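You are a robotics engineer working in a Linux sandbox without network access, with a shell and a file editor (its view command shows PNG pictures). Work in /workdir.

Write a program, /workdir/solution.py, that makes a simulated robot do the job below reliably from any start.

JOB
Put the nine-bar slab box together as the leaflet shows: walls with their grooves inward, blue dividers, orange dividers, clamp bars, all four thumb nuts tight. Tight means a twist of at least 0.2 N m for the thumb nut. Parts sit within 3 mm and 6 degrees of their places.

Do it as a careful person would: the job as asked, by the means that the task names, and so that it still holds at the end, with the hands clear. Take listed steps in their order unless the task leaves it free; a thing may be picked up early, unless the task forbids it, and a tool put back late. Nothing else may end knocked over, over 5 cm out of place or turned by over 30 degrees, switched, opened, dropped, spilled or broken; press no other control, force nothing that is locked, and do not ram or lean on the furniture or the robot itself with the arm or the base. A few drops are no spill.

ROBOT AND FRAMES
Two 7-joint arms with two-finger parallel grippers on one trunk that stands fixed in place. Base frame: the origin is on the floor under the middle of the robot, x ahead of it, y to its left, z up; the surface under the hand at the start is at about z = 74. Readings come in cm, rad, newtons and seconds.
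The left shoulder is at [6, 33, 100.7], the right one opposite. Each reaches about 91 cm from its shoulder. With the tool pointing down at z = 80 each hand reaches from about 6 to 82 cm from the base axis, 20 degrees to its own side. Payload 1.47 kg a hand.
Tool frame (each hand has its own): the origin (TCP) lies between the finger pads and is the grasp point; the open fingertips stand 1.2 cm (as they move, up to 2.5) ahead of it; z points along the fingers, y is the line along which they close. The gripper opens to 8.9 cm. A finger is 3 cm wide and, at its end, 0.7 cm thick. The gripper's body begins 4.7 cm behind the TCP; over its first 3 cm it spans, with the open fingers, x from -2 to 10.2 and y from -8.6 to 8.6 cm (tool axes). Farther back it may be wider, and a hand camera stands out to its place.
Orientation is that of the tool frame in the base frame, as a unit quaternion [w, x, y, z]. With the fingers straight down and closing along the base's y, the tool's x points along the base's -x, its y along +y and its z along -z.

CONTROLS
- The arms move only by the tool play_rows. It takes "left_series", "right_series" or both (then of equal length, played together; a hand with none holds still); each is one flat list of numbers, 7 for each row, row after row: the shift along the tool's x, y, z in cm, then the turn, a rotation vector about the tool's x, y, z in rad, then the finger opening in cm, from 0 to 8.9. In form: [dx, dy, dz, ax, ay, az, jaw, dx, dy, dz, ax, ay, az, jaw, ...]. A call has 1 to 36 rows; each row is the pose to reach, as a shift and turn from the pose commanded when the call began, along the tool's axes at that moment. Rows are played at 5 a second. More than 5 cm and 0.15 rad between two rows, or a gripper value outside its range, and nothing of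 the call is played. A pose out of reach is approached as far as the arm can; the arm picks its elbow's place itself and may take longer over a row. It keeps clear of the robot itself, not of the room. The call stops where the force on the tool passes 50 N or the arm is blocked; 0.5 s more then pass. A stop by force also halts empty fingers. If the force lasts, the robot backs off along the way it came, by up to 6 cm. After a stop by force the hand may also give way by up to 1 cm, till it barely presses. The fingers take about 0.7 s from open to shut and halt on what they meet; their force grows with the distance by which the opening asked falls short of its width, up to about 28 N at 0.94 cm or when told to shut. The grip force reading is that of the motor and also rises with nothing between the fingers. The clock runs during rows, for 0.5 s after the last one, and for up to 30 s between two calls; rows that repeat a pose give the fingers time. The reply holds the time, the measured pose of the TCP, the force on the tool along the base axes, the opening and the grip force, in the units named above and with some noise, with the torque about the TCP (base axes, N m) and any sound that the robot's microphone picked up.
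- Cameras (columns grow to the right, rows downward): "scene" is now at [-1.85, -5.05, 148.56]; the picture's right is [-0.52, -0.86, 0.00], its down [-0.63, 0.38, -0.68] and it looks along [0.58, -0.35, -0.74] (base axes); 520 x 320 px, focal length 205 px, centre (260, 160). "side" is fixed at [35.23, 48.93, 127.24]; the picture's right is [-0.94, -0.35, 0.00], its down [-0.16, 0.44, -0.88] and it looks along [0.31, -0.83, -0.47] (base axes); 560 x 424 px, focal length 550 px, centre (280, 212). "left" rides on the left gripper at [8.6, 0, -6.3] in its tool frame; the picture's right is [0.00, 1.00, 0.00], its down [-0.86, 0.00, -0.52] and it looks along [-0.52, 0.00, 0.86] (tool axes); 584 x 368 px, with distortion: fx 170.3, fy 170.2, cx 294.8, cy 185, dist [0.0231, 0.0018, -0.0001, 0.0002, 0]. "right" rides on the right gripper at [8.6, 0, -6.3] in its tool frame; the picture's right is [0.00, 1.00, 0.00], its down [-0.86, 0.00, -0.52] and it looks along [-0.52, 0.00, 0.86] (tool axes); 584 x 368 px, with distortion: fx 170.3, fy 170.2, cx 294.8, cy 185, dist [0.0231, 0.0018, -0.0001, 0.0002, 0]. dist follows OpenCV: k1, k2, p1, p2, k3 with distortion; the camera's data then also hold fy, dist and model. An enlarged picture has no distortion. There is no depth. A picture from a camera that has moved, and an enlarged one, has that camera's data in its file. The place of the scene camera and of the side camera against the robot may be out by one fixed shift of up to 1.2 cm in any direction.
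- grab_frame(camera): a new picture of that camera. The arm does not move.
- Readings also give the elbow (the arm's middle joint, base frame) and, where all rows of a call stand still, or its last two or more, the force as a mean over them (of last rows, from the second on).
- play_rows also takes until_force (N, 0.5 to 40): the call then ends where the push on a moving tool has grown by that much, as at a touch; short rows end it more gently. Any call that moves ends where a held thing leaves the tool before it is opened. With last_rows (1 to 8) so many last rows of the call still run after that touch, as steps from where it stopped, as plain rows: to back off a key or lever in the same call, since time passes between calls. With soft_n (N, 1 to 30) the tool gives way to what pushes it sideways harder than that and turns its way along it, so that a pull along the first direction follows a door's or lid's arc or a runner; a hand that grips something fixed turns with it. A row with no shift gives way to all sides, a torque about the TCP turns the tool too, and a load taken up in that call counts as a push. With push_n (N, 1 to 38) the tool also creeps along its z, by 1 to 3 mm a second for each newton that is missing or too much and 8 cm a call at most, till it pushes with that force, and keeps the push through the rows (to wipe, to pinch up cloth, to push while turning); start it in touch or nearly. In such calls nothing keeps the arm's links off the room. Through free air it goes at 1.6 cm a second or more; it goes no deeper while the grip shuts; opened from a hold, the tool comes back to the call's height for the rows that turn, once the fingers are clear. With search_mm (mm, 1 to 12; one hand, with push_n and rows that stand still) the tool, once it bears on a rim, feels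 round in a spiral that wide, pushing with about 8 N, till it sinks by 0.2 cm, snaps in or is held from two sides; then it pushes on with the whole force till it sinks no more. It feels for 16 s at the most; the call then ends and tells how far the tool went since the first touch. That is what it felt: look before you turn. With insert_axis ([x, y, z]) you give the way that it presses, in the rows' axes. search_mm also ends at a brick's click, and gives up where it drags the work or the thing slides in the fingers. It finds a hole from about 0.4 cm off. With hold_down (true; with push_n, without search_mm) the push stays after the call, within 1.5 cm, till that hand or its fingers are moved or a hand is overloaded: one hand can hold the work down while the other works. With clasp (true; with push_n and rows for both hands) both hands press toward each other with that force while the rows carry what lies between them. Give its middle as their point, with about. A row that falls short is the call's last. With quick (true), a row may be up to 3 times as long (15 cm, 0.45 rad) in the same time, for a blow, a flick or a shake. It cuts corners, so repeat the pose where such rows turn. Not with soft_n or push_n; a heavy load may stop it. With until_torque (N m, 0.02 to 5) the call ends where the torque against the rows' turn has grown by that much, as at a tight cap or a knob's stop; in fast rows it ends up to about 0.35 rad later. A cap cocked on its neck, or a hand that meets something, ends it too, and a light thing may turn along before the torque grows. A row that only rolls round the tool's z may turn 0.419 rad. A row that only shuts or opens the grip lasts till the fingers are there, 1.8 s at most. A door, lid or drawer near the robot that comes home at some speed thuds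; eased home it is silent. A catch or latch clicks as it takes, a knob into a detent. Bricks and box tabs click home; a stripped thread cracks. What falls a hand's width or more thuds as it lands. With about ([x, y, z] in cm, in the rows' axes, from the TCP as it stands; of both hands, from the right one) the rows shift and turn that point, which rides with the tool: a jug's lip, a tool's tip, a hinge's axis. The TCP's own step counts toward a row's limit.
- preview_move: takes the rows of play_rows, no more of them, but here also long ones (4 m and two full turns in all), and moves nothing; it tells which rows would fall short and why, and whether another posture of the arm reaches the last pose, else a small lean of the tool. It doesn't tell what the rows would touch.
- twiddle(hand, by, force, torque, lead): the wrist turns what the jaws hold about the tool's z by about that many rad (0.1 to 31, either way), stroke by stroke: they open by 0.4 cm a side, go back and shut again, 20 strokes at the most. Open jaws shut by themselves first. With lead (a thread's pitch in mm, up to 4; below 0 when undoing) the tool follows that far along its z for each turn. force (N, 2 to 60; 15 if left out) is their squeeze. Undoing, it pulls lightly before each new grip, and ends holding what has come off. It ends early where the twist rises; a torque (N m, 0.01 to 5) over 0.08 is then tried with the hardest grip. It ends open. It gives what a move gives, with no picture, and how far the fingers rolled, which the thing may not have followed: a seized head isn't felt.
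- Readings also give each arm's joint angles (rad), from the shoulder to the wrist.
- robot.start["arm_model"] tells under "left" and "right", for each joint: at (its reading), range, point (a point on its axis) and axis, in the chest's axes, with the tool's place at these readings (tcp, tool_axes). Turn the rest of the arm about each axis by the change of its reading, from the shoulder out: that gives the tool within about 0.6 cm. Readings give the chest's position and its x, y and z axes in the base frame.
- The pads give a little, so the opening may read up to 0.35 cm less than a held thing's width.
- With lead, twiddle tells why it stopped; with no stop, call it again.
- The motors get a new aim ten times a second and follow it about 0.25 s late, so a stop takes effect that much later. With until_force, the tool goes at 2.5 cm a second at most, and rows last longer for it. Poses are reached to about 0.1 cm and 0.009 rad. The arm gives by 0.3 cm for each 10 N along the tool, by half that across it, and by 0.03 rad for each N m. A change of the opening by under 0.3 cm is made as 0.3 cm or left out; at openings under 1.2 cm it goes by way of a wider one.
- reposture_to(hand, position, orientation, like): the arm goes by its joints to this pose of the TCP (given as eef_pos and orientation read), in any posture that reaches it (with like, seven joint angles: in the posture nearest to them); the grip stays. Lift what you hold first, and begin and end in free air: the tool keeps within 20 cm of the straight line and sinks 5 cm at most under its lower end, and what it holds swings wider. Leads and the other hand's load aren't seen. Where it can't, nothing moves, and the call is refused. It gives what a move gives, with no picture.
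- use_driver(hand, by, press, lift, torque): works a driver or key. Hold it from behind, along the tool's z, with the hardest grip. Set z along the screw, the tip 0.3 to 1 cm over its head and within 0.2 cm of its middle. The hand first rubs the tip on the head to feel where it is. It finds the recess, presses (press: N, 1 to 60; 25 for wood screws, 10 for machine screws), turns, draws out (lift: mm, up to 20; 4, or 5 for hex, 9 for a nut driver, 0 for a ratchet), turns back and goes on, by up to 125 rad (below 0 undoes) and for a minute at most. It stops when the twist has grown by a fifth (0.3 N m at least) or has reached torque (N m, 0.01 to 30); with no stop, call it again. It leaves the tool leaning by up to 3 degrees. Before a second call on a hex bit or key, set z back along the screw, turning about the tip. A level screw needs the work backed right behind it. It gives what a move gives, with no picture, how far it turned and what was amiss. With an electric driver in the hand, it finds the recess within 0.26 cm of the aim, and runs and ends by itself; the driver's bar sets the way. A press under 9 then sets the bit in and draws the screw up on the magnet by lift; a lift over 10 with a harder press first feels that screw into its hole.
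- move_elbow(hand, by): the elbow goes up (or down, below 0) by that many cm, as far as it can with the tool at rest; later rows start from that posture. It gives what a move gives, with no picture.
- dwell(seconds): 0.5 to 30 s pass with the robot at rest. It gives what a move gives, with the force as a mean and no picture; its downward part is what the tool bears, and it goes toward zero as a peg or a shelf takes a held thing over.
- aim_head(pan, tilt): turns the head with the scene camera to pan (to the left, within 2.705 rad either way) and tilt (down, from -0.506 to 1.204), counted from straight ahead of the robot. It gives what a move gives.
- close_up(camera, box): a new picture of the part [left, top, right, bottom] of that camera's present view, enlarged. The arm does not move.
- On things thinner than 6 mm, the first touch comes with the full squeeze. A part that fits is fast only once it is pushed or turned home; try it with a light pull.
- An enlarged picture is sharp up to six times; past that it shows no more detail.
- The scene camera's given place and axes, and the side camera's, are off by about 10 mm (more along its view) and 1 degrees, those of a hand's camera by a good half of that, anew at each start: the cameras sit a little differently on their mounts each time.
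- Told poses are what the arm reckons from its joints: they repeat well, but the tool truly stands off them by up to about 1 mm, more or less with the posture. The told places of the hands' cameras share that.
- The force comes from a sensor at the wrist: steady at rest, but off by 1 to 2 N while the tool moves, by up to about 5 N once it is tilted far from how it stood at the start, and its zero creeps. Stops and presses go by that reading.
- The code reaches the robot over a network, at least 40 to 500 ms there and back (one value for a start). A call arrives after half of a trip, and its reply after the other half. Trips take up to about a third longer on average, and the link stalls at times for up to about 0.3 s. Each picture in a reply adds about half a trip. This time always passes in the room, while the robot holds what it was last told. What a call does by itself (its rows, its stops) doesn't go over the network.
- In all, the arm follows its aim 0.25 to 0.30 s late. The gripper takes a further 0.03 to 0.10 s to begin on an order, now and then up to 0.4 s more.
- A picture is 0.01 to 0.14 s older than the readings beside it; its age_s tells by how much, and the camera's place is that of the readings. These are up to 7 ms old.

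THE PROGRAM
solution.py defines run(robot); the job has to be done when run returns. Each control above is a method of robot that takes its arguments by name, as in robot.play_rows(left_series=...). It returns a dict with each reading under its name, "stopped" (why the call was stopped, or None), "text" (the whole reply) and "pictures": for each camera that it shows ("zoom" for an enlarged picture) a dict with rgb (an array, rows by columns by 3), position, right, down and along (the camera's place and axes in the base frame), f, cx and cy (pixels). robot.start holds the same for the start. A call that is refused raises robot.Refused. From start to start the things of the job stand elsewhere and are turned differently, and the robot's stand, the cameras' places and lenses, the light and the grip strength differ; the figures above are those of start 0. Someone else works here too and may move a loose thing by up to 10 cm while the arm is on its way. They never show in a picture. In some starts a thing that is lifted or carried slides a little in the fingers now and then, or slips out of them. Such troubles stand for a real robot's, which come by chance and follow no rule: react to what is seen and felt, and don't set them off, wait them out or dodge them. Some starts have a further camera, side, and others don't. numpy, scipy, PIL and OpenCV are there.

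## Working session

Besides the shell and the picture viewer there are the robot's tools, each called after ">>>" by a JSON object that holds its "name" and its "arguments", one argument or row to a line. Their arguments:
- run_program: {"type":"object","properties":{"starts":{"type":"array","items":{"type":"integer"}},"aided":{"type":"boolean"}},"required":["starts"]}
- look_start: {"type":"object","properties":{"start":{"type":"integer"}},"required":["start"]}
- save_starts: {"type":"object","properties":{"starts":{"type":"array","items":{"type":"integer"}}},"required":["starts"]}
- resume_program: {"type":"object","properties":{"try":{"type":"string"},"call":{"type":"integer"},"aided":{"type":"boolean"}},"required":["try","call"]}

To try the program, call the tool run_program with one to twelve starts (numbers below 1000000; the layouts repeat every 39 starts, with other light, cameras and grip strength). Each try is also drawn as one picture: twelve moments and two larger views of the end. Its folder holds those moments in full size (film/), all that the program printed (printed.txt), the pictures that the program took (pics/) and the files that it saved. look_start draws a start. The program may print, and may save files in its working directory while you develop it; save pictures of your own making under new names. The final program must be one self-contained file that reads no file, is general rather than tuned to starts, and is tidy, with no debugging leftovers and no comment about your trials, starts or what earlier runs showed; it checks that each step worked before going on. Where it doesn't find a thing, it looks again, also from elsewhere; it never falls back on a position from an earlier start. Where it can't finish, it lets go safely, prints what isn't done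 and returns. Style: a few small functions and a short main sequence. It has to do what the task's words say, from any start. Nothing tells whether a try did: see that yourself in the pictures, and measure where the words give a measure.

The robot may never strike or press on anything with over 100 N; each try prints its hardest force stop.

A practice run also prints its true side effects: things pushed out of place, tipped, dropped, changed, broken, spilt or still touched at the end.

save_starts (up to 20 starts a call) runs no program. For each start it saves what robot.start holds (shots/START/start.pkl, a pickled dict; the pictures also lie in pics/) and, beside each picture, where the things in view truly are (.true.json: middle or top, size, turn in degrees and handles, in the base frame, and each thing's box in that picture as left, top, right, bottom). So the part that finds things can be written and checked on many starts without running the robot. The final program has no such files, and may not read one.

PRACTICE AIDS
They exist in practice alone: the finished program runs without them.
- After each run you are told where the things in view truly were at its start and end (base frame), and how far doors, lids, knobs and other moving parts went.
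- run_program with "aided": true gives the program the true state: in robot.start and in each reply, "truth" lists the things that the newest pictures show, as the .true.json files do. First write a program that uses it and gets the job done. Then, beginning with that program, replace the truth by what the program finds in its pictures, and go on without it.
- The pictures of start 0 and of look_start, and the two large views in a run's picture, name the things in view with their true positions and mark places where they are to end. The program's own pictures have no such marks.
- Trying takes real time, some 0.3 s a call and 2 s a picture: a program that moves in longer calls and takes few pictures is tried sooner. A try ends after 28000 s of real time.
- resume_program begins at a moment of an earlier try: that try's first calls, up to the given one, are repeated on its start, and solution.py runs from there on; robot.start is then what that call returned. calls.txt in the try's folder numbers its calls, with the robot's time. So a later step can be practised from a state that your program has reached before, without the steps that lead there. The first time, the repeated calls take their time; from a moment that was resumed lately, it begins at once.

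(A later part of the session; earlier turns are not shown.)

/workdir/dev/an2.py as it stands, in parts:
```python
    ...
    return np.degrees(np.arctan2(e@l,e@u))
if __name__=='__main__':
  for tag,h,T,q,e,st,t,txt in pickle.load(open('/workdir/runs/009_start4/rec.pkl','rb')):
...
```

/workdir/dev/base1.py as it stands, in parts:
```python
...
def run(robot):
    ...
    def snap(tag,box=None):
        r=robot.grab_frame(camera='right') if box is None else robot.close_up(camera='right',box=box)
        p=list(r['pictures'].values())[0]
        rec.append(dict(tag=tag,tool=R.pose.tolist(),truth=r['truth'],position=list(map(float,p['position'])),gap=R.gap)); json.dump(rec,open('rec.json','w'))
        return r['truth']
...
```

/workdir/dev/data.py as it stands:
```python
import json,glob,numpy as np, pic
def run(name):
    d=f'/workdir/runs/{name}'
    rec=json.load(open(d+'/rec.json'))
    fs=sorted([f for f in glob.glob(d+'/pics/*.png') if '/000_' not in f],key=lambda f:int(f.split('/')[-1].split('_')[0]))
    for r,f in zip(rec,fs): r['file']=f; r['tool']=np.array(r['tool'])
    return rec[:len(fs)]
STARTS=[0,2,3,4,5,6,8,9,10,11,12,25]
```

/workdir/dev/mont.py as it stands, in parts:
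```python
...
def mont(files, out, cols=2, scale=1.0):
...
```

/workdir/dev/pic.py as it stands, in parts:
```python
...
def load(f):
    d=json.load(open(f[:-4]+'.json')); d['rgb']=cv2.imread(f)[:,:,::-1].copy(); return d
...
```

View /tmp/m.png

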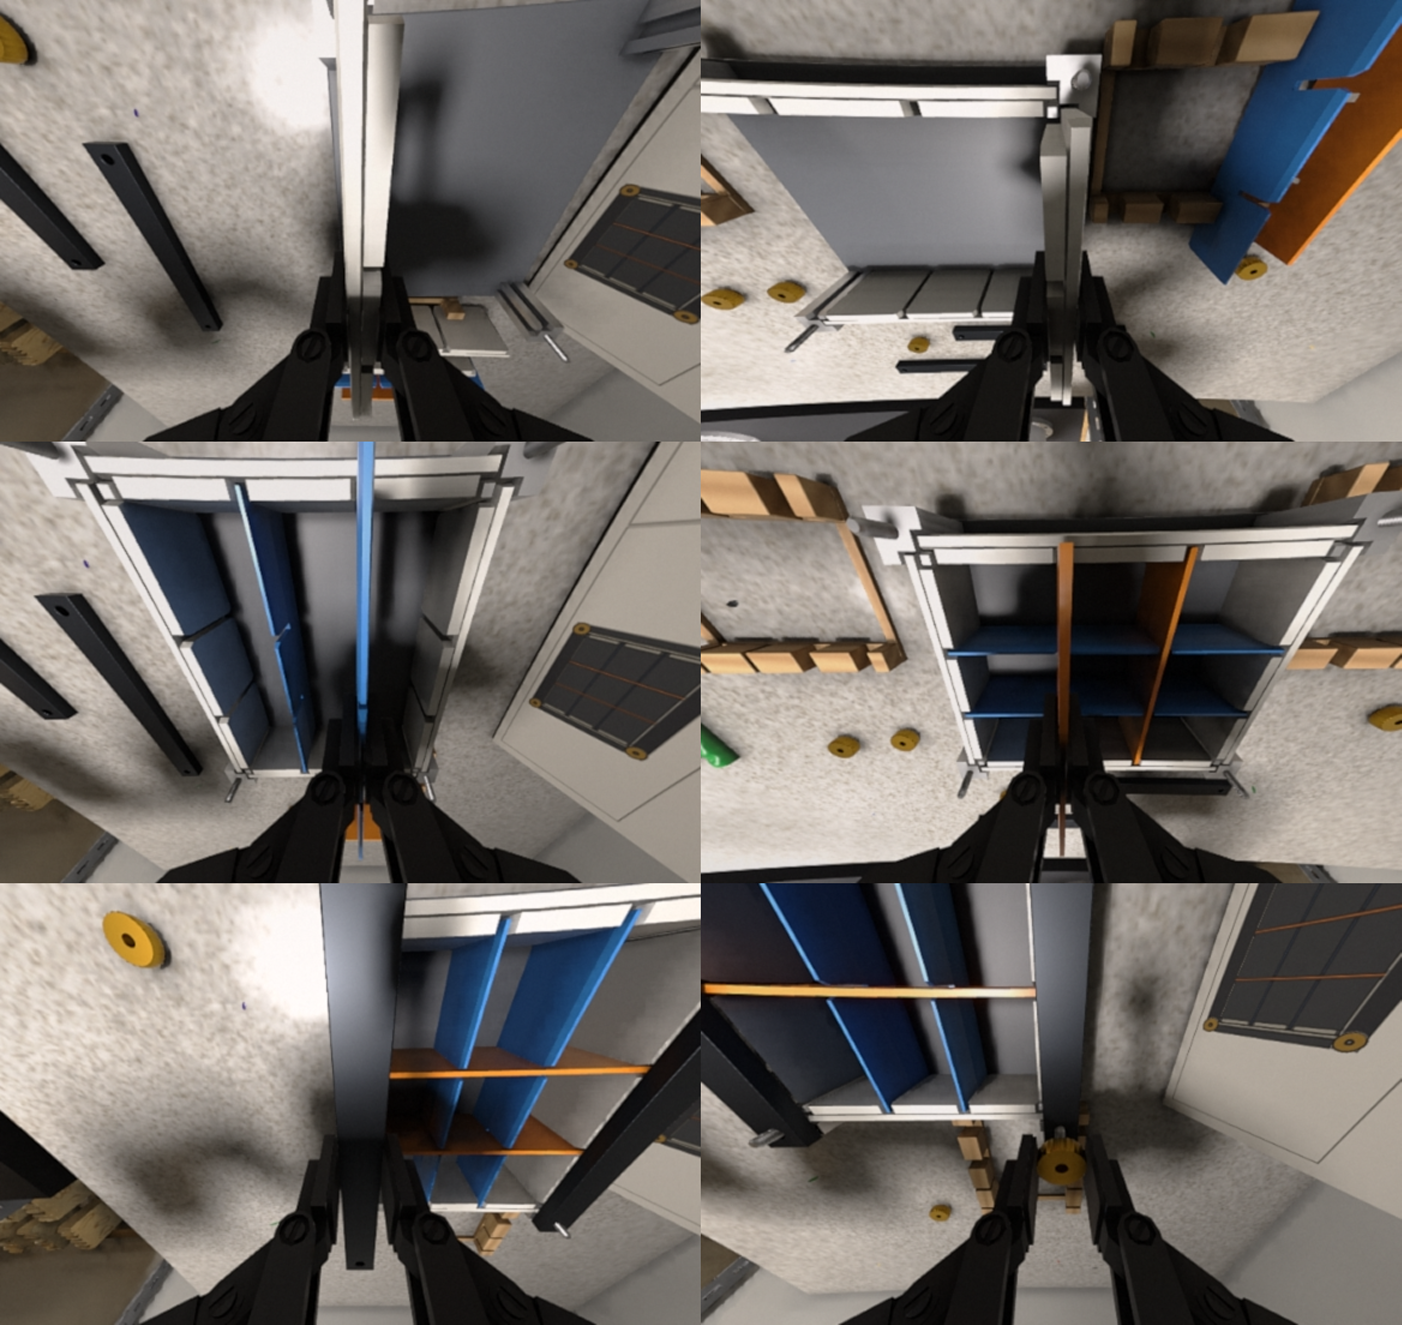

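```bash
cd /workdir/dev; cat > /tmp/a.py <<'EOF'
import sys; sys.path.insert(0,'/workdir/dev')
import data,numpy as np
np.set_printoptions(precision=2,suppress=True,linewidth=200)
for s in data.STARTS:
    r=data.run(f'008_start{s}'); n=0
    for i,x in enumerate(r):
        tag,_,name=x['tag'].partition(' ')
        if tag in('held','lifted','hover'):
            c=[t for t in x['truth'] if t['name']==name]
            if not c: continue
            t=min(c,key=lambda t:np.linalg.norm(t['centre']-x['tool'][:3,3]))
            rel=(np.linalg.inv(x['tool'])@np.r_[t['centre'],1])[:3]
            if tag=='held': r0=rel; n+=1
            elif np.linalg.norm(rel-r0)>0.17 or 1<t['tilt']<179: print(s,i,x['tag'],rel-r0,'tilt',t['tilt'],'gap',x['gap'],t['centre'] if x['gap']<0.15 else ''); r0=rel
    print(' ',s,'carries',n)
EOF
python3 /tmp/a.py
```

```text
0 23 hover long wall [ 0.12 -0.07  0.28] tilt 0 gap 1.2 
0 32 hover long wall [ 0.17 -0.13  0.06] tilt 0 gap 1.2 
0 40 lifted short wall [0.06 0.03 8.38] tilt 0 gap 0.0 [69.0, -49.4, 77.1]
0 72 lifted blue divider [ 0.13  0.12 -0.02] tilt 0 gap 0.28 
  0 carries 15
2 86 hover orange divider [-0.11 -0.1   0.17] tilt 0 gap 0.28 
2 113 hover thumb nut [-0.1   0.1   0.01] tilt 4 gap 2.55 
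2 122 hover thumb nut [ 0.05 -0.08  0.22] tilt 0 gap 2.55 
2 131 hover thumb nut [-0.09 -0.08 -0.07] tilt 3 gap 2.6 
  2 carries 15
3 32 hover long wall [-0.01 -0.05  0.28] tilt 0 gap 1.19 
  3 carries 14
4 13 lifted clamp bar [-0.16 -0.13 11.31] tilt 0 gap 0.0 [52.9, -19.3, 74.5]
  4 carries 7
5 25 lifted clamp bar [ 0.01  0.02 -0.03] tilt 6 gap 2.23 
  5 carries 5
6 14 hover clamp bar [-0.08 -0.07  0.18] tilt 0 gap 2.21 
  6 carries 3
8 58 lifted blue divider [0.68 0.01 9.21] tilt 0 gap 0.0 [69.6, -8.4, 77.1]
8 64 hover blue divider [0.05 0.01 0.38] tilt 0 gap 0.27 
8 87 lifted orange divider [0.03 0.04 0.22] tilt 0 gap 0.27 
8 88 hover orange divider [-0.07 -0.01  0.64] tilt 0 gap 0.27 
8 105 lifted clamp bar [ 0.02  0.05 10.64] tilt 0 gap 0.0 [49.8, -39.4, 74.5]
8 110 lifted clamp bar [0.05 0.03 0.19] tilt 0 gap 2.2 
8 137 lifted thumb nut [1.36 0.91 2.49] tilt 0 gap 0.0 [41.0, -54.2, 74.6]
8 156 lifted thumb nut [-0.05 -0.03  5.17] tilt 0 gap 0.0 [63.6, -67.1, 74.6]
8 161 lifted thumb nut [-0.14  0.07  3.78] tilt 0 gap 0.0 [63.7, -67.1, 74.6]
8 166 lifted thumb nut [-0.17  0.01  6.76] tilt 0 gap 0.0 [63.8, -67.0, 74.6]
  8 carries 21
  9 carries 15
10 15 hover long wall [-0.04  0.01  0.35] tilt 1 gap 1.2 
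10 32 lifted short wall [-1.1  -0.09  9.24] tilt 0 gap 0.0 [67.8, -49.4, 77.1]
10 47 hover short wall [-0.12 -0.08  0.16] tilt 0 gap 1.2 
10 65 hover blue divider [-0.08 -0.14  0.59] tilt 0 gap 0.28 
10 82 lifted orange divider [-0.39  0.1   8.04] tilt 0 gap 0.0 [68.9, 0.1, 77.1]
10 114 lifted thumb nut [ 0.11  0.08 -0.15] tilt 0 gap 2.55 
10 115 hover thumb nut [-0.08 -0.09  0.12] tilt 0 gap 2.55 
10 123 lifted thumb nut [0.04 0.08 3.86] tilt 0 gap 0.0 [48.2, -19.0, 74.6]
10 128 lifted thumb nut [ 0.01 -0.01 10.35] tilt 0 gap 0.0 [48.3, -19.0, 74.6]
10 133 lifted thumb nut [ 0.05 -0.   10.18] tilt 0 gap 0.0 [48.3, -19.0, 74.6]
10 148 lifted thumb nut [-0.06 -0.05 11.35] tilt 0 gap 0.0 [66.2, -76.5, 74.6]
  10 carries 18
  11 carries 1
  12 carries 16
25 30 hover thumb nut [-0.05 -0.09  0.14] tilt 1 gap 2.59 
25 75 hover blue divider [0.15 0.   0.28] tilt 1 gap 0.29 
25 111 hover clamp bar [ 0.06 -0.1   0.48] tilt 0 gap 2.2 
25 156 hover thumb nut [0.17 0.02 0.07] tilt 0 gap 2.59 
  25 carries 17
```

```bash
cd /workdir; grep -n "carry thumb" runs/008_start10/printed.txt; awk '/carry thumb nut \[48/,0' runs/008_start10/printed.txt | sed -e 's/rt=[0-9]* //' -e 's/e=\[[^]]*\]//' -e 's/T=\[[^]]*\]//' | cut -c1-200 | head -50; echo; tail -62 runs/008_start8/printed.txt | sed -e 's/rt=[0-9]* //' -e 's/e=\[[^]]*\]//' -e 's/T=\[[^]]*\]//' | cut -c1-200 | head -42 | grep -v "^end"
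```

```text
211:== carry thumb nut [59.2, 5.2, 74.6] -> [ 72.3 -19.4  82.4]
227:== carry thumb nut [48.1, -19.0, 74.6] -> [ 72.3 -40.6  82.4]
254:== carry thumb nut [45.3, -54.9, 74.6] -> [ 55.3 -19.4  82.4]
271:== carry thumb nut [63.4, -67.2, 74.6] -> [ 55.3 -40.6  82.4]
== carry thumb nut [48.1, -19.0, 74.6] -> [ 72.3 -40.6  82.4]
  move t=331.6 p=[ 48.15 -18.97  82.62] a=[90.  -0.1 -0.1]  F=[0.2, -0.7, 0.6]  gap=4.17 gf=0.0
  move t=335.1 p=[ 48.15 -19.02  77.52] a=[89.9  0.1 -0.7]  F=[-1.6, -1.0, 2.1]  gap=4.17 gf=0.1 stopped in row 7 (right hand): the force on the tool changed by as much as was asked; the commanded pos
  grip t=336.6 p=[ 48.17 -19.02  77.65] a=[89.9  0.1  0.1]  F=[0.4, -0.7, 3.7]  gap=0.0 gf=17.7
  move t=338.0 p=[ 48.1  -19.07  81.51] a=[89.9  0.1  0.1]  F=[0.2, -0.4, 0.4]  gap=0.0 gf=19.5 stopped in row 3 (right hand): the held thing left the tool; the commanded pose is now the measured one
lifted ('thumb nut', [48.2, -19.0, 74.6], 153.0, 0)
LOST
  move t=339.8 p=[ 48.   -27.02  95.94] a=[90.   0.2 -0.1]  F=[-0.1, -0.3, 0.5]  gap=4.23 gf=0.0
  now ('thumb nut', [48.2, -19.0, 74.6], 153.0, 0)
  move t=341.9 p=[ 48.22 -18.94  82.66] a=[90.   0.1  0.1]  F=[-0.3, -0.6, 0.5]  gap=4.23 gf=0.1
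  move t=345.3 p=[ 48.25 -19.03  77.66] a=[89.8  0.1 -0.4]  F=[-1.4, -0.9, 2.4]  gap=4.23 gf=0.4 stopped in row 7 (right hand): the force on the tool changed by as much as was asked; the commanded pos
  grip t=346.9 p=[ 48.19 -18.96  77.66] a=[89.8  0.2  0. ]  F=[0.0, -0.5, 0.7]  gap=0.0 gf=17.1
  move t=349.1 p=[ 48.18 -19.02  88.01] a=[89.8  0.2 -0.1]  F=[-0.2, -0.3, 1.0]  gap=0.0 gf=17.4
lifted ('thumb nut', [48.3, -19.0, 74.6], 153.0, 0)
LOST
  move t=351.4 p=[ 48.12 -26.87  95.88] a=[90.   0.1 -0.1]  F=[0.1, -0.5, 0.5]  gap=4.2 gf=0.0
  now ('thumb nut', [48.3, -19.0, 74.6], 153.0, 0)
  move t=353.6 p=[ 48.36 -18.82  82.64] a=[90.  -0.  -0.2]  F=[0.7, -0.3, 1.2]  gap=4.2 gf=0.0
  move t=357.0 p=[ 48.4  -18.89  77.75] a=[89.8  0.2 -0.5]  F=[-1.4, -1.2, 2.8]  gap=4.2 gf=0.1 stopped in row 7 (right hand): the force on the tool changed by as much as was asked; the commanded pose
  grip t=359.6 p=[ 48.25 -18.94  77.73] a=[89.7  0.2 -0.1]  F=[0.2, -0.4, 0.5]  gap=0.0 gf=19.9
  move t=361.7 p=[ 48.24 -19.03  87.91] a=[89.8  0.2 -0.1]  F=[0.3, -0.7, 0.5]  gap=0.0 gf=19.2
lifted ('thumb nut', [48.3, -19.0, 74.6], 153.0, 0)
LOST
  move t=363.3 p=[ 48.28 -26.98  96.03] a=[89.9  0.1 -0.2]  F=[0.2, -0.9, 0.5]  gap=4.23 gf=0.1
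  now ('thumb nut', [48.3, -19.0, 74.6], 153.0, 0)
  move t=365.3 p=[ 59.78 -30.02  91.95] a=[89.8  0.2  0. ]  F=[-0.1, -0.6, 0.4]  gap=4.23 gf=0.0
base ('slab box base', [63.8, -30.0, 78.1], -90.0, 0)
== carry thumb nut [45.3, -54.9, 74.6] -> [ 55.3 -19.4  82.4]
  move t=368.2 p=[ 45.24 -54.91  82.6 ] a=[89.8  0.1 -0.2]  F=[-0.1, -0.7, 0.9]  gap=4.23 gf=0.0
  move t=371.8 p=[ 45.26 -54.91  76.54] a=[89.8  0.1 -0.1]  F=[-0.2, -0.4, 0.7]  gap=4.23 gf=0.1
  grip t=373.3 p=[ 45.27 -54.91  76.57] a=[89.8  0.  -0.2]  F=[-0.2, -0.4, 0.8]  gap=2.6 gf=23.8
  move t=375.5 p=[ 45.25 -54.86  87.89] a=[89.8  0.1 -0.1]  F=[0.0, -0.4, -0.1]  gap=2.6 gf=24.0
lifted ('thumb nut', [45.3, -54.8, 86.0], -92.0, 0)
  move t=378.6 p=[ 55.27 -19.34  85.65] a=[89.8  0.1 -0.2]  F=[-0.1, -0.4, -0.2]  gap=2.6 gf=24.0
hover ('thumb nut', [55.3, -19.3, 83.7], -92.0, 0)
  move t=380.8 p=[ 55.35 -19.36  84.74] a=[89.8  0.  -0.2]  F=[0.0, -0.3, 0.6]  gap=2.6 gf=24.1 stopped in row 3 (right hand): the force on the tool changed by as much as was asked; the commanded pose
down ('thumb nut', [55.4, -19.3, 82.8], -92.0, 1)
JAM
  move t=384.0 p=[ 55.29 -19.37  84.72] a=[4.1 0.  0.1]  F=[0.0, -0.6, 0.0]  gap=2.6 gf=23.7
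  grip t=385.1 p=[ 55.29 -19.37  84.72] a=[4.2 0.  0.1]  F=[0.1, -0.7, 0.4]  gap=3.75 gf=0.0
  move t=386.1 p=[ 55.25 -19.36  88.04] a=[4.2 0.  0.1]  F=[0.3, -0.5, 0.5]  gap=3.75 gf=0.1
after ('thumb nut', [55.3, -19.5, 82.4], -178.0, 0)
  move t=387.9 p=[ 59.79 -29.99  91.95] a=[ 4.2 -0.1  0.2]  F=[0.3, -0.4, 0.6]  gap=3.75 gf=0.0
base ('slab box base', [63.8, -30.0, 78.1], -90.0, 0)
== carry thumb nut [63.4, -67.2, 74.6] -> [ 55.3 -40.6  82.4]
  move t=391.7 p=[ 63.36 -67.24  82.66] a=[89.9  0.2 -0.1]  F=[0.2, 0.0, 1.1]  gap=4.17 gf=0.1
  move t=395.1 p=[ 63.31 -67.22  76.61] a=[89.9  0.2 -0.1]  F=[0.1, -0.6, 0.4]  gap=4.17 gf=0.0
  grip t=396.6 p=[ 63.3  -67.21  76.62] a=[89.9  0.2 -0.1]  F=[0.1, -0.6, 0.5]  gap=0.0 gf=19.1
  move t=398.8 p=[ 63.33 -67.2   87.97] a=[89.9  0.2 -0.1]  F=[-0.1, -0.6, 0.4]  gap=0.0 gf=19.2
lifted ('thumb nut', [66.2, -76.5, 74.6], 141.0, 0)

  move t=381.7 p=[ 41.08 -57.35  76.63] a=[90.   0.2  0. ]  F=[0.2, 0.0, -0.5]  gap=4.22 gf=0.1
  grip t=382.8 p=[ 41.08 -57.32  76.63] a=[90.   0.2  0. ]  F=[0.1, 0.2, -0.4]  gap=2.58 gf=27.3
  move t=384.7 p=[ 41.16 -57.28  87.99] a=[90.   0.2  0. ]  F=[-0.1, 0.0, -0.9]  gap=2.58 gf=26.4
lifted ('thumb nut', [41.1, -57.4, 86.0], 176.0, 180)
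  move t=387.6 p=[ 55.32 -22.06  85.66] a=[90.   0.2  0. ]  F=[0.1, 0.0, -1.0]  gap=2.58 gf=27.2
  elbow 7.7 t=388.7 p=[ 55.3  -22.11  85.67] a=[90.   0.2  0. ]  F=[0.0, 0.0, -0.9]  gap=2.58 gf=26.8 right hand out of reach, approached as far as the arm can: row 1
hover ('thumb nut', [55.3, -22.1, 83.6], 176.0, 180)
  move t=390.1 p=[ 55.38 -22.09  84.35] a=[90.   0.2  0. ]  F=[0.2, 0.5, -0.7]  gap=2.58 gf=27.0
down ('thumb nut', [55.4, -22.1, 82.3], 176.0, 180)
JAM
  move t=393.1 p=[ 55.43 -22.06  84.35] a=[4.2 0.1 0.1]  F=[0.0, 0.0, -0.9]  gap=2.58 gf=27.3
  grip t=394.1 p=[ 55.46 -22.12  84.33] a=[4.2 0.1 0.1]  F=[-0.1, -0.1, -0.6]  gap=3.8 gf=0.1
  move t=394.9 p=[ 55.38 -22.08  88.01] a=[4.2 0.1 0.1]  F=[0.0, -0.1, -0.4]  gap=3.8 gf=0.1
after ('thumb nut', [55.4, -22.1, 81.8], 89.0, 180)
  move t=396.4 p=[ 59.96 -32.6   92.  ] a=[4.4 0.  0.2]  F=[0.1, 0.1, -0.3]  gap=3.8 gf=0.2
base ('slab box base', [63.9, -32.7, 78.1], -90.0, 0)
== carry thumb nut [63.5, -67.0, 74.6] -> [ 55.4 -43.3  82.4]
  move t=400.0 p=[ 63.7  -66.98  82.7 ] a=[90.2  0.1  0.1]  F=[0.3, 0.0, -0.5]  gap=4.22 gf=0.1
  elbow 12.5 t=401.0 p=[ 63.7  -66.92  82.65] a=[90.2  0.2 -0. ]  F=[0.3, 0.1, -0.7]  gap=4.22 gf=0.0 right hand out of reach, approached as far as the arm can: row 1
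  move t=404.1 p=[ 63.6  -67.18  78.3 ] a=[90.  -0.  -0.2]  F=[-0.8, -0.3, 1.9]  gap=4.22 gf=0.0 stopped in row 7 (right hand): the force on the tool changed by as much as was asked; the commanded pos
  grip t=405.7 p=[ 63.45 -67.12  78.39] a=[90.2 -0.  -0.2]  F=[-0.6, -1.0, 3.4]  gap=0.0 gf=20.6
  move t=407.0 p=[ 63.47 -67.07  83.56] a=[90.2 -0.  -0.2]  F=[0.2, 0.3, -0.5]  gap=0.0 gf=16.4 stopped in row 3 (right hand): the held thing left the tool; the commanded pose is now the measured one
lifted ('thumb nut', [63.6, -67.1, 74.6], 87.0, 0)
LOST
  move t=408.0 p=[ 63.43 -67.65  84.41] a=[90.3 -0.2 -0.2]  F=[-0.2, 0.2, -0.5]  gap=4.26 gf=0.0 right hand out of reach, approached as far as the arm can: row 1 (row 1: joint 1 at its end (1 is at th
  now ('thumb nut', [63.6, -67.1, 74.6], 87.0, 0)
  move t=408.9 p=[ 63.49 -67.57  85.31] a=[90.3 -0.1 -0.2]  F=[0.2, 0.0, -0.5]  gap=4.26 gf=0.1 right hand out of reach, approached as far as the arm can: row 1 (row 1: joint 1 at its end (1 is at the
  elbow 12.4 t=409.9 p=[ 63.51 -67.57  85.33] a=[90.3 -0.1 -0.2]  F=[0.1, 0.1, -0.4]  gap=4.26 gf=0.1 right hand out of reach, approached as far as the arm can: row 1
  move t=414.1 p=[ 63.62 -67.23  78.22] a=[89.7  0.  -0.6]  F=[-0.6, -0.6, 2.0]  gap=4.26 gf=0.2 stopped in row 9 (right hand): the force on the tool changed by as much as was asked; the commanded pos
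  grip t=415.4 p=[ 63.59 -67.2   78.4 ] a=[89.7  0.2  0. ]  F=[-0.5, -1.0, 3.5]  gap=0.0 gf=20.7
  move t=416.4 p=[ 63.52 -67.07  82.18] a=[89.8  0.2  0. ]  F=[0.1, -0.1, -0.3]  gap=0.0 gf=22.0 stopped in row 3 (right hand): the held thing left the tool; the commanded pose is now the measured one
lifted ('thumb nut', [63.7, -67.1, 74.6], 87.0, 0)
LOST
  move t=417.4 p=[ 63.53 -67.54  83.12] a=[89.8  0.  -0.3]  F=[-0.1, -0.1, -0.6]  gap=4.14 gf=0.1 right hand out of reach, approached as far as the arm can: row 1 (row 1: joint 1 at its end (1 is at t
  now ('thumb nut', [63.7, -67.1, 74.6], 87.0, 0)
  move t=418.3 p=[ 63.61 -67.34  84.37] a=[89.8  0.  -0.2]  F=[-0.1, -0.1, -0.4]  gap=4.14 gf=0.0 right hand out of reach, approached as far as the arm can: row 1 (row 1: joint 1 at its end (1 is at t
  elbow 12.5 t=419.2 p=[ 63.61 -67.37  84.38] a=[89.8  0.  -0.3]  F=[0.1, -0.1, -0.6]  gap=4.14 gf=0.0 right hand out of reach, approached as far as the arm can: row 1
  move t=422.9 p=[ 63.75 -67.27  78.28] a=[90.2  0.2 -0. ]  F=[-0.6, -0.8, 1.6]  gap=4.14 gf=0.0 stopped in row 8 (right hand): the force on the tool changed by as much as was asked; the commanded pos
  grip t=424.8 p=[ 63.7  -67.21  78.39] a=[90.3 -0.3  0.3]  F=[0.0, -0.9, 3.4]  gap=0.0 gf=17.0
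  move t=426.4 p=[ 63.73 -67.    85.15] a=[90.2 -0.3  0.3]  F=[-0.1, 0.1, -0.5]  gap=0.0 gf=17.7 right hand out of reach, approached as far as the arm can: row 4 (row 4: joint 1 at its end (1 is at th
lifted ('thumb nut', [63.8, -67.0, 74.6], 86.0, 0)
LOST
```

```bash
cd /workdir; awk '/carry orange/,0' runs/008_start8/printed.txt | sed -e 's/rt=[0-9]* //' -e 's/e=\[[^]]*\]//' -e 's/T=\[[^]]*\]//' | cut -c1-230 | head -40 | tail -24; grep -h -B1 "left the tool" runs/008*/printed.txt | sed -e 's/rt=[0-9]* //' -e 's/e=\[[^]]*\]//' -e 's/T=\[[^]]*\]//' | cut -c1-150 | grep -v "^--"
```

```text
  move t=235.2 p=[68.86 -4.88 78.79] a=[-0.1 -0.1  0.2]  F=[-0.1, -0.3, -0.3]  gap=2.01 gf=0.0
  grip t=236.5 p=[68.87 -4.88 78.78] a=[-0.1 -0.   0. ]  F=[0.0, -0.2, -0.1]  gap=0.27 gf=24.3
  move t=238.2 p=[68.84 -4.84 88.  ] a=[-0.1  0.1  0. ]  F=[0.1, -0.3, -0.6]  gap=0.27 gf=24.3
lifted ('orange divider', [69.0, -4.9, 86.1], 0.0, 0)
  move t=241.1 p=[ 63.9  -29.45  85.14] a=[-0.1 -0.   0.1]  F=[-0.2, -0.5, -0.5]  gap=0.27 gf=24.1
  elbow 7.8 t=242.1 p=[ 63.91 -29.36  85.14] a=[-0.1 -0.   0.1]  F=[0.0, -0.2, -0.3]  gap=0.27 gf=23.9 right hand out of reach, approached as far as the arm can: row 1
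hover ('orange divider', [64.0, -29.4, 82.6], 0.0, 0)
SLID [-0.1  -0.15  0.85]
  move t=243.2 p=[ 63.71 -29.81  85.97] a=[-0.1 -0.   0.1]  F=[-0.1, -0.2, -0.7]  gap=0.27 gf=23.7
  move t=246.2 p=[ 63.76 -29.73  80.23] a=[-0.1  0.1  0.1]  F=[-0.6, 2.5, 1.5]  gap=0.27 gf=23.9
down ('orange divider', [63.9, -29.7, 77.7], 0.0, 0)
  grip t=248.5 p=[ 63.7  -29.79  80.23] a=[-0.1  0.1  0.1]  F=[-0.1, -0.1, -0.3]  gap=1.6 gf=0.0
  move t=249.5 p=[ 63.66 -29.83  87.93] a=[-0.1  0.1 -0.3]  F=[-0.1, -0.4, -0.6]  gap=1.6 gf=0.0
after ('orange divider', [63.9, -29.7, 77.7], 0.0, 0)
  move t=251.0 p=[ 59.88 -32.79  92.  ] a=[-0.1  0.1 -0.3]  F=[-0.1, -0.5, -0.1]  gap=1.6 gf=0.0
base ('slab box base', [63.9, -32.7, 78.1], -90.0, 0)
== carry clamp bar [38.8, -31.4, 74.5] -> [ 72.4 -32.7  80.7]
  move t=255.8 p=[ 39.62 -31.71  87.44] a=[74.6 -1.5 -0. ]  F=[-0.1, -0.2, -0.1]  gap=3.8 gf=0.1 the right forearm leant on something, up to 81 N stopped in row 12 (right hand): the arm was blocked (forearm on something outside); 
  move t=260.8 p=[ 38.82 -31.37  76.67] a=[78.  -0.3  0.2]  F=[0.0, -0.2, -0.2]  gap=3.8 gf=0.1
  grip t=262.1 p=[ 38.8  -31.37  76.67] a=[78.  -0.3  0.2]  F=[-0.3, -0.3, -0.1]  gap=2.2 gf=27.1
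  move t=264.0 p=[ 38.83 -31.4   88.13] a=[78.  -0.3  0.1]  F=[0.0, -0.2, -1.8]  gap=2.2 gf=27.6 the right forearm leant on something, up to 16 N
lifted ('clamp bar', [38.8, -31.5, 86.0], -102.0, 0)
  move t=266.7 p=[ 72.4  -32.74  85.59] a=[89.8 -0.2  0.1]  F=[0.0, -0.2, -1.9]  gap=2.2 gf=26.6 the right forearm leant on something, up to 19 N
  elbow 7.1 t=267.9 p=[ 72.44 -32.78  85.64] a=[89.8  0.2  0. ]  F=[-0.2, -0.3, -1.6]  gap=2.2 gf=26.6 right hand out of reach, approached as far as the arm can: row 1
  grip t=144.5 p=[ 68.93 -49.39  78.77] a=[-0.  -0.1  0. ]  F=[0.1, 0.2, 0.5]  gap=1.2 gf=27.8
  move t=146.8 p=[ 68.99 -49.36  87.15] a=[ 0.  -0.1  0. ]  F=[0.5, 0.1, 0.4]  gap=0.0 gf=20.5 stopped in row 5 (right hand): the held thing left the 
  grip t=105.9 p=[ 69.01 -49.37  78.96] a=[ 0.1  0.2 -0.2]  F=[0.1, 0.1, 0.4]  gap=1.2 gf=24.3
  move t=108.2 p=[ 68.97 -49.42  88.2 ] a=[ 0.1  0.2 -0.2]  F=[-0.3, -0.3, 0.8]  gap=0.0 gf=17.2 heard: thud stopped in row 5 (right hand): the held t
  grip t=231.8 p=[68.89  0.09 78.89] a=[-0.1  3.4  0.1]  F=[-0.1, -0.6, 0.6]  gap=0.28 gf=20.7
  move t=233.7 p=[68.82  0.15 86.94] a=[-0.1  3.3  0.2]  F=[0.1, -1.0, 0.1]  gap=0.0 gf=19.6 stopped in row 5 (right hand): the held thing left the to
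  grip t=336.6 p=[ 48.17 -19.02  77.65] a=[89.9  0.1  0.1]  F=[0.4, -0.7, 3.7]  gap=0.0 gf=17.7
  move t=338.0 p=[ 48.1  -19.07  81.51] a=[89.9  0.1  0.1]  F=[0.2, -0.4, 0.4]  gap=0.0 gf=19.5 stopped in row 3 (right hand): the held thing left the
  grip t=61.0 p=[ 53.04 -19.13  76.67] a=[89. -0.  0.]  F=[-0.2, 0.2, -0.6]  gap=2.21 gf=27.4
  move t=63.7 p=[ 53.07 -19.17  87.98] a=[89. -0.  0.]  F=[-0.3, 0.0, 0.3]  gap=0.0 gf=23.2 stopped in row 6 (right hand): the held thing left the too
  grip t=163.9 p=[68.84 -8.36 78.86] a=[ 0.  -0.  -0.1]  F=[0.1, -0.6, 0.0]  gap=0.27 gf=24.2
  move t=165.9 p=[68.86 -8.35 88.07] a=[-0.1 -0.   0. ]  F=[0.1, 0.1, -0.3]  gap=0.0 gf=20.9 stopped in row 5 (right hand): the held thing left the to
  grip t=405.7 p=[ 63.45 -67.12  78.39] a=[90.2 -0.  -0.2]  F=[-0.6, -1.0, 3.4]  gap=0.0 gf=20.6
  move t=407.0 p=[ 63.47 -67.07  83.56] a=[90.2 -0.  -0.2]  F=[0.2, 0.3, -0.5]  gap=0.0 gf=16.4 stopped in row 3 (right hand): the held thing left the
  grip t=415.4 p=[ 63.59 -67.2   78.4 ] a=[89.7  0.2  0. ]  F=[-0.5, -1.0, 3.5]  gap=0.0 gf=20.7
  move t=416.4 p=[ 63.52 -67.07  82.18] a=[89.8  0.2  0. ]  F=[0.1, -0.1, -0.3]  gap=0.0 gf=22.0 stopped in row 3 (right hand): the held thing left th
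```

```bash
cd /workdir; awk '/carry orange/,0' runs/008_start8/printed.txt | sed -e 's/rt=[0-9]* //' -e 's/e=\[[^]]*\]//' -e 's/T=\[[^]]*\]//' | cut -c1-230 | head -12; cd dev; python3 -c "
import data,mont
r=data.run('008_start8'); last=None
for i,x in enumerate(r):
    for t in x['truth']:
        if t['name']=='orange divider' and t['centre'][1]<-45 and (t['centre'],t['tilt'])!=last: last=(t['centre'],t['tilt']); print(i,x['tag'],t,x['gap'])
"
```

```text
== carry orange divider [68.9, -61.9, 77.1] -> [ 63.9  -35.85  77.65]
  move t=214.9 p=[ 68.76 -61.16  88.  ] a=[ 1.9  0.1 -0.2]  F=[-0.3, 0.0, -0.3]  gap=2.01 gf=0.0 right hand out of reach, approached as far as the arm can: row 13 (row 13: joint 1 at its end (1 is at the shoulder); short by 0.7 cm
  elbow 9.1 t=216.1 p=[ 68.75 -61.22  88.05] a=[ 1.9  0.1 -0.1]  F=[0.0, -0.3, -0.1]  gap=2.01 gf=0.0 right hand out of reach, approached as far as the arm can: row 1
  move t=220.5 p=[ 68.94 -61.89  78.86] a=[-0.1  0.3 -0.3]  F=[0.1, -0.2, -0.3]  gap=2.01 gf=0.0
  grip t=221.7 p=[ 68.94 -61.9   78.85] a=[-0.1  0.3 -0.3]  F=[0.0, -0.2, -0.2]  gap=0.27 gf=24.0
  move t=223.4 p=[ 68.94 -61.79  84.69] a=[ 0.5  0.3 -0.3]  F=[-0.3, -0.1, -0.5]  gap=0.27 gf=23.8 right hand out of reach, approached as far as the arm can: row 4 (row 4: joint 1 at its end (1 is at the shoulder); short by 1.5 cm
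lifted ('orange divider', [68.9, -61.8, 82.9], -180.0, 0)
LOST
  move t=224.9 p=[ 60.89 -61.82  95.98] a=[-0.   0.1  0.1]  F=[0.1, 0.0, -0.5]  gap=2.01 gf=0.0
  now ('orange divider', [69.9, -65.8, 75.5], 171.0, 103)
FALLEN ('orange divider', [69.9, -65.8, 75.5], 171.0, 103)
  move t=227.4 p=[ 59.98 -32.72  92.09] a=[-0.3 -0.   0.1]  F=[-0.3, -0.3, -0.3]  gap=2.01 gf=0.1
0 survey {'name': 'orange divider', 'centre': [68.9, -61.9, 77.1], 'size': [15.4, 0.3, 4.9], 'yaw': -180.0, 'tilt': 0, 'foot_top_z': [74.6, 79.5]} 0.0
81 lifted orange divider {'name': 'orange divider', 'centre': [68.9, -61.8, 82.9], 'size': [15.4, 0.3, 4.9], 'yaw': -180.0, 'tilt': 0, 'foot_top_z': [80.5, 85.4]} 0.27
82 lost {'name': 'orange divider', 'centre': [69.9, -65.8, 75.5], 'size': [15.4, 0.3, 4.9], 'yaw': 171.0, 'tilt': 103, 'foot_top_z': [74.0, 77.1]} 2.01
154 at thumb nut {'name': 'orange divider', 'centre': [70.0, -65.7, 75.5], 'size': [15.4, 0.3, 4.9], 'yaw': 173.0, 'tilt': 106, 'foot_top_z': [74.0, 77.1]} 4.22
155 held thumb nut {'name': 'orange divider', 'centre': [71.2, -66.0, 75.9], 'size': [15.4, 0.3, 4.9], 'yaw': 171.0, 'tilt': 107, 'foot_top_z': [74.9, 77.0]} 0.0
156 lifted thumb nut {'name': 'orange divider', 'centre': [71.1, -65.8, 75.4], 'size': [15.4, 0.3, 4.9], 'yaw': 172.0, 'tilt': 90, 'foot_top_z': [74.0, 76.8]} 0.0
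159 at thumb nut {'name': 'orange divider', 'centre': [71.3, -65.8, 75.5], 'size': [15.4, 0.3, 4.9], 'yaw': 172.0, 'tilt': 106, 'foot_top_z': [74.0, 77.0]} 4.26
160 held thumb nut {'name': 'orange divider', 'centre': [71.3, -66.1, 75.8], 'size': [15.4, 0.3, 4.9], 'yaw': 171.0, 'tilt': 106, 'foot_top_z': [74.7, 76.9]} 0.0
161 lifted thumb nut {'name': 'orange divider', 'centre': [71.3, -66.0, 75.4], 'size': [15.4, 0.3, 4.9], 'yaw': 171.0, 'tilt': 90, 'foot_top_z': [74.0, 76.8]} 0.0
164 at thumb nut {'name': 'orange divider', 'centre': [71.4, -65.9, 75.5], 'size': [15.4, 0.3, 4.9], 'yaw': 172.0, 'tilt': 106, 'foot_top_z': [74.0, 76.9]} 4.14
165 held thumb nut {'name': 'orange divider', 'centre': [71.4, -66.2, 75.9], 'size': [15.4, 0.3, 4.9], 'yaw': 171.0, 'tilt': 106, 'foot_top_z': [75.0, 76.9]} 0.0
166 lifted thumb nut {'name': 'orange divider', 'centre': [71.4, -66.0, 75.4], 'size': [15.4, 0.3, 4.9], 'yaw': 172.0, 'tilt': 90, 'foot_top_z': [74.0, 76.8]} 0.0
```

```bash
cd /workdir/dev; cat > v.py <<'EOF'
import cv2
import numpy as np
from numpy.linalg import inv, norm
from scipy.spatial.transform import Rotation

TABLE = 74.0
CORNERS = [(1, 1), (1, -1), (-1, 1), (-1, -1)]


def frame(x=0, y=0, z=0, yaw=0, pitch=0, roll=0):
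    pose = np.eye(4)
    pose[:3, :3] = Rotation.from_euler("ZYX", [yaw, pitch, roll]).as_matrix()
    pose[:3, 3] = x, y, z
    return pose


def coords(pose):
    return np.r_[pose[:3, 3], Rotation.from_matrix(pose[:3, :3]).as_euler("ZYX")]


def apply(pose, points):
    return np.asarray(points) @ pose[:3, :3].T + pose[:3, 3]


class Shape:
    """Blocks (x0, x1, y0, y1, z0, z1) and circles (x, y, z, radius), with their top outlines cut in short strokes."""

    def __init__(self, blocks, circles=(), outlined=True):
        self.blocks = np.sort(np.reshape(blocks, (-1, 3, 2)))
        lines = []
        for (x0, x1), (y0, y1), (_, z) in self.blocks if outlined else ():
            ring = np.array([(x0, y0, z), (x1, y0, z), (x1, y1, z), (x0, y1, z), (x0, y0, z)])
            lines += [np.linspace(a, b, int(norm(b - a) / 0.5) + 3) for a, b in zip(ring, ring[1:])]
        for x, y, z, radius in circles:
            turn = np.linspace(0, 2 * np.pi, int(9 + 20 * radius))
            lines.append(np.c_[x + radius * np.cos(turn), y + radius * np.sin(turn), z + 0 * turn])
        self.strokes = np.concatenate([np.stack([line[:-1], line[1:]], 1) for line in lines])


def wall(half, groove):
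    spans = ((0.5 - half, -groove - 0.2), (0.2 - groove, groove - 0.2), (groove + 0.2, half - 0.5))
    return Shape([(-half, half, 0, 0.6, -2.5, 2.5)] + [(*span, -0.6, 0, -2.5, 2.5) for span in spans])


SHAPES = {
    "base": Shape([(-11.7, 11.7, -9.6, 9.6, 0, 1.2)] + [(9.3 * i, 11.5 * i, 7.2 * j, 9.4 * j, 1.2, 6.2) for i, j in CORNERS]),
    "long wall": wall(9.75, 3.15),
    "short wall": wall(7.65, 2.45),
    "blue divider": Shape([(*span, -0.15, 0.15, -2.45, 2.45) for span in ((-9.8, -3.4), (-2.9, 2.9), (3.4, 9.8))]),
    "orange divider": Shape([(-7.7, 7.7, -0.15, 0.15, -2.45, 2.45)]),
    "clamp bar": Shape([(-11.7, 11.7, -1.1, 1.1, -0.5, 0.5)], [(10.6, 0, 0.5, 0.4), (-10.6, 0, 0.5, 0.4)]),
    "thumb nut": Shape([(-1.3, 1.3, -1.3, 1.3, -0.6, 0.6)], [(0, 0, 0.6, 1.25), (0, 0, 0.6, 0.33)], outlined=False),
}


class Thing:
    def __init__(self, name, pose):
        self.name, self.pose, self.shape = name, pose, SHAPES[name]


def hidden(eye, points, pose, blocks):
    """Which points the blocks at that pose hide from the eye."""
    eye, points = apply(inv(pose), eye), apply(inv(pose), points)
    reach = (blocks - eye[:, None]) / (points - eye + 1e-9)[:, None, :, None]
    enter, leave = reach.min(3).max(2), reach.max(3).min(2)
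    return ((enter < leave) & (enter < 0.985) & (leave > 0)).any(1)


class View:
    def __init__(self, picture, tool, gap, mount):
        self.lens = np.array([[picture["f"], 0, picture["cx"]], [0, picture.get("fy", picture["f"]), picture["cy"]], [0, 0, 1]])
        self.lens[:2, 2] -= HALF
        self.image = cv2.undistort(np.float32(picture["rgb"]), self.lens, np.array(picture.get("dist", [0.0] * 5)))
        self.told = np.eye(4)
        self.told[:3] = np.transpose([picture[key] for key in ("right", "down", "along", "position")])
        self.tool, self.mount = tool, mount
        self.gripper = np.sort(np.reshape([block for s in (1, -1) for block in (
            (-1.1, 1.1, s * (gap / 2 + 0.03), s * (gap / 2 + 0.9), -2, 2.6),
            (-1.6, 1.6, s * (gap / 2 + 0.03), s * (gap / 2 + 2.0), -2.2, 0.5),
            (-1.6, 1.9, s * (gap / 4 + 0.3), s * (gap / 2 + 3.4), -4, -2.2),
            (-1.6, 1.9, s * 0.6, s * 6, -6, -3.6))], (-1, 3, 2)))

    @property
    def pose(self):
        return self.told @ self.mount

    def project(self, points, nudge=np.eye(4)):
        pixels = apply(inv(self.pose @ nudge), points) @ self.lens.T
        return pixels[..., :2] / np.maximum(pixels[..., 2:], 0.1)

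    def sees(self, points, things=()):
        pixels = self.project(points)
        seen = np.all((pixels > 3) & (pixels < np.array(self.image.shape[1::-1]) - 4), 1)
        for pose, blocks in [(self.tool, self.gripper)] + [(t.pose, t.shape.blocks) for t in things]:
            seen[seen] = ~hidden(self.pose[:3, 3], points[seen], pose, blocks)
        return seen

    def sample(self, pixels):
        return cv2.remap(self.image, np.float32(pixels), None, cv2.INTER_CUBIC, borderMode=cv2.BORDER_REPLICATE)

HALF = 0.5


def edges_near(view, strokes, anchor, reach):
    """For each stroke: the picture's edges across it (offsets, contrasts), its scale and how it moves with 12 unknowns."""
    ends = view.project(strokes)
    along = ends[:, 1] - ends[:, 0]
    normal = along[:, ::-1] * [1, -1] / norm(along, axis=1)[:, None]
    middle = strokes.mean(1)
    moved = [view.project(apply(anchor @ frame(*d) @ inv(anchor), middle)) for d in 1e-4 * np.eye(6)]
    moved += [view.project(middle, frame(*d)) for d in 1e-4 * np.eye(6)]
    slope = ((moved - view.project(middle)) * normal).sum(2).T / 1e-4
    scale = norm(slope[:, :3], axis=1)
    width = int(min(2.5 * reach * scale.max(), 60)) + 4
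    steps = np.arange(-width, width + 1.0)
    across = ends[:, :1] + steps[:, None] * normal[:, None]
    profile = np.mean([view.sample(across + part * along[:, None]) for part in (0.2, 0.4, 0.6, 0.8)], 0)
    rise = norm(profile[:, 2:] - profile[:, :-2], axis=2)
    a, b, c = rise[:, :-2], rise[:, 1:-1], rise[:, 2:]
    offsets = steps[2:-2] + np.clip(0.5 * (c - a) / np.maximum(2 * b - a - c, 1e-6), -1, 1)
    contrast = ((b > a) & (b >= c)) * b / (norm(profile[:, 2:-2], axis=2) + 60)
    return offsets, contrast, scale, slope


def fit(views, things, slack, others=(), mount_slack=(0,) * 6, reach=None, debug=None):
    """Moves the things, as one body, onto their edges in the views. Returns the share of edges found."""
    slack = np.r_[slack, mount_slack] + 1e-7
    reach = reach or max(slack[[0, 1, 2, 6, 7, 8]])
    total = np.zeros(12)
    for wide in (reach, min(reach, 0.1)):
        anchor = things[0].pose
        strokes = np.concatenate([apply(t.pose, t.shape.strokes) for t in things])
        seen = [(view, strokes[view.sees(strokes.mean(1), [*things, *others])]) for view in views]
        found = [edges_near(view, part, anchor, wide) for view, part in seen if len(part) > 5]
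        if not found:
            return 0.0
        step = np.zeros(12)
        for spread in np.geomspace(wide, 0.02, 14):
            matrix, vector, shares = np.diag(slack ** -2), -total * slack ** -2, []
            for offsets, contrast, scale, slope in found:
                sigma = np.hypot(spread * scale, 0.6)
                weight = contrast ** POW * np.exp(-0.5 * ((offsets - (slope @ step)[:, None]) / sigma[:, None]) ** 2)
                weight /= weight.sum(1, keepdims=True) + TAU ** POW
                shares.append(weight.sum(1))
                matrix += slope.T @ (slope * (shares[-1] / sigma ** 2)[:, None])
                vector += slope.T @ ((weight * offsets).sum(1) / sigma ** 2)
            step = np.linalg.solve(matrix, vector)
        total += step
        for thing in things:
            thing.pose = anchor @ frame(*step[:6]) @ inv(anchor) @ thing.pose
        views[0].mount[:] = views[0].mount @ frame(*step[6:])
    if debug is not None: debug[:] = [(v, p, s) for (v, p), s in zip([x for x in seen if len(x[1]) > 5], shares)]
    return np.concatenate(shares).mean()

POW, TAU = 2, 0.12
EOF
cat > vt.py <<'EOF'
import numpy as np, cv2, data, pic, mont, v, time
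from v import *
np.set_printoptions(precision=2,suppress=True,linewidth=200)
def view(x,mount): return View(pic.load(x['file']),x['tool'],x['gap'],mount)
def tthing(t):
    n=t['name'].replace('slab box ','')
    if n not in SHAPES: return None
    c=list(t['centre'])
    if n=='base': c[2]=74
    if 'divider' in n and abs(c[2]-77.1)<.01: c[2]=77.05
    if 'divider' in n and abs(c[2]-77.65)<.06: c[2]=77.65
    return Thing(n,frame(*c,np.radians(t['yaw'])))
def tthings(x): return [t for t in map(tthing,x['truth']) if t]
def overlay(vw,things,others=(),k=2,grip=False):
    im=cv2.resize(np.clip(vw.image,0,255).astype(np.uint8)[:,:,::-1],None,fx=k,fy=k,interpolation=cv2.INTER_CUBIC)
    st=np.concatenate([apply(t.pose,t.shape.strokes) for t in things]); m=st.mean(1); m=m[vw.sees(m,[*things,*others])]
    for p in (vw.project(m)+.5)*k-.5: cv2.circle(im,tuple(np.round(p*16).astype(int)),14,(0,255,0),-1,cv2.LINE_AA,4)
    if grip:
        Y,X=np.mgrid[:vw.image.shape[0],:vw.image.shape[1]]; P=apply(vw.pose,(np.stack([X,Y,X*0+1],-1).reshape(-1,3)@inv(vw.lens).T)*50)
        s=vw.sees(P).reshape(X.shape).astype(np.uint8); c,_=cv2.findContours(cv2.resize(s,None,fx=k,fy=k),cv2.RETR_LIST,cv2.CHAIN_APPROX_NONE); cv2.drawContours(im,c,-1,(0,0,255))
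    return im
def calib(r,idx=range(10)):
    mount=np.eye(4); V=[view(r[i],mount) for i in idx]
    T=tthings(r[6]); b=[t for t in T if t.name=='base'][0]; p0=b.pose.copy(); O=[t for t in T if t is not b]
    q=fit(V,[b],(.5,.5,0,.03,0,0),O,(.6,.6,.6,.012,.012,.012)); q=fit(V,[b],(.2,.2,0,.03,0,0),O,(.2,.2,.2,.012,.012,.012))
    return mount,b,q,coords(inv(p0)@b.pose),V,O
if __name__=='__main__':
    for s in data.STARTS:
        r=data.run(f'008_start{s}'); t=time.time()
        for idx in (range(6),range(6,10)):
            mount,b,q,e,V,O=calib(r,idx); c=coords(mount); print(s,'q %.2f'%q,c[:3],np.degrees(c[3:]),'err',e[:2],'%.2f'%np.degrees(e[3]),end=' | ')
        print('%.1f'%(time.time()-t))
    mont.mont([overlay(w,[b],O,1.2,True) for w in V],'/tmp/m.png',2)
EOF
python3 vt.py
```

```text
0 q 0.64 [ 0.05 -0.12 -0.76] [-0.61 -0.56 -0.6 ] err [0.11 0.05] 0.02 | 0 q 0.41 [-1.19  1.11 -0.09] [1.47 1.68 2.93] err [0.06 0.21] 0.17 | 0.3
2 q 0.53 [-0.19 -0.37  0.7 ] [0.5  0.28 0.11] err [-0.12  0.16] -0.60 | 2 q 0.58 [-0.1  -0.56  0.68] [ 0.07  0.25 -0.18] err [-0.1   0.16] -0.28 | 0.3
3 q 0.42 [ 0.42 -0.39 -0.41] [-0.17  0.37  0.29] err [-0.27  0.09] 0.42 | 3 q 0.45 [ 0.42 -0.57 -0.45] [-0.42  0.55  0.2 ] err [0.04 0.05] 0.80 | 0.3
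4 q 0.60 [-0.13  0.06  0.42] [ 0.02 -0.26  0.46] err [ 0.09 -0.03] -0.21 | 4 q 0.59 [-0.14  0.08  0.35] [ 0.05 -0.29  0.3 ] err [ 0.09 -0.09] -0.36 | 0.3
5 q 0.47 [-1.69 -0.61  0.05] [-0.    1.65 -0.96] err [ 0.02 -0.01] 0.39 | 5 q 0.32 [-1.86 -0.72  0.43] [ 2.21  3.54 -0.29] err [ 0.07 -0.12] -1.46 | 0.3
6 q 0.44 [ 0.14 -0.65  0.81] [-0.24 -0.73  0.1 ] err [-0.06  0.  ] 0.16 | 6 q 0.39 [-0.2  -0.54  0.75] [-0.27 -0.23  0.01] err [-0.06 -0.09] 0.43 | 0.3
8 q 0.55 [0.2  0.24 0.75] [-0.25 -0.45 -0.25] err [-0.06  0.08] -0.22 | 8 q 0.54 [0.29 0.14 0.8 ] [-0.3  -0.52 -0.57] err [-0.01  0.05] -0.28 | 0.3
9 q 0.53 [-0.12 -0.16 -0.35] [-0.38 -0.4  -0.73] err [-0.29  0.05] 0.54 | 9 q 0.53 [-0.28  0.03 -0.63] [-0.17 -0.14 -0.29] err [-0.1   0.04] 0.41 | 0.3
10 q 0.46 [ 0.72  0.11 -0.59] [ 0.04 -0.19 -0.13] err [-0.21 -0.08] 0.51 | 10 q 0.53 [ 0.56 -0.23 -0.7 ] [-0.13  0.02 -0.45] err [ 0.03 -0.12] 0.65 | 0.3
11 q 0.35 [-0.96 -0.64  0.54] [ 0.33  0.68 -0.53] err [0.01 0.03] -0.38 | 11 q 0.40 [-0.46 -0.71  1.03] [ 0.13 -0.19 -0.81] err [0.01 0.07] -0.20 | 0.3
12 q 0.53 [-0.28 -0.04  0.97] [ 0.54 -0.41 -0.42] err [-0.07  0.1 ] 0.42 | 12 q 0.32 [-0.56 -0.59  1.72] [0.93 1.45 0.38] err [ 0.29 -0.63] 0.62 | 0.3
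25 q 0.60 [ 0.31 -0.2  -1.46] [-0.55  0.33  0.4 ] err [-0.03 -0.14] 0.10 | 25 q 0.41 [ 0.23 -0.26  0.22] [-0.19  0.33  0.71] err [0.87 0.15] -0.24 | 0.3
```

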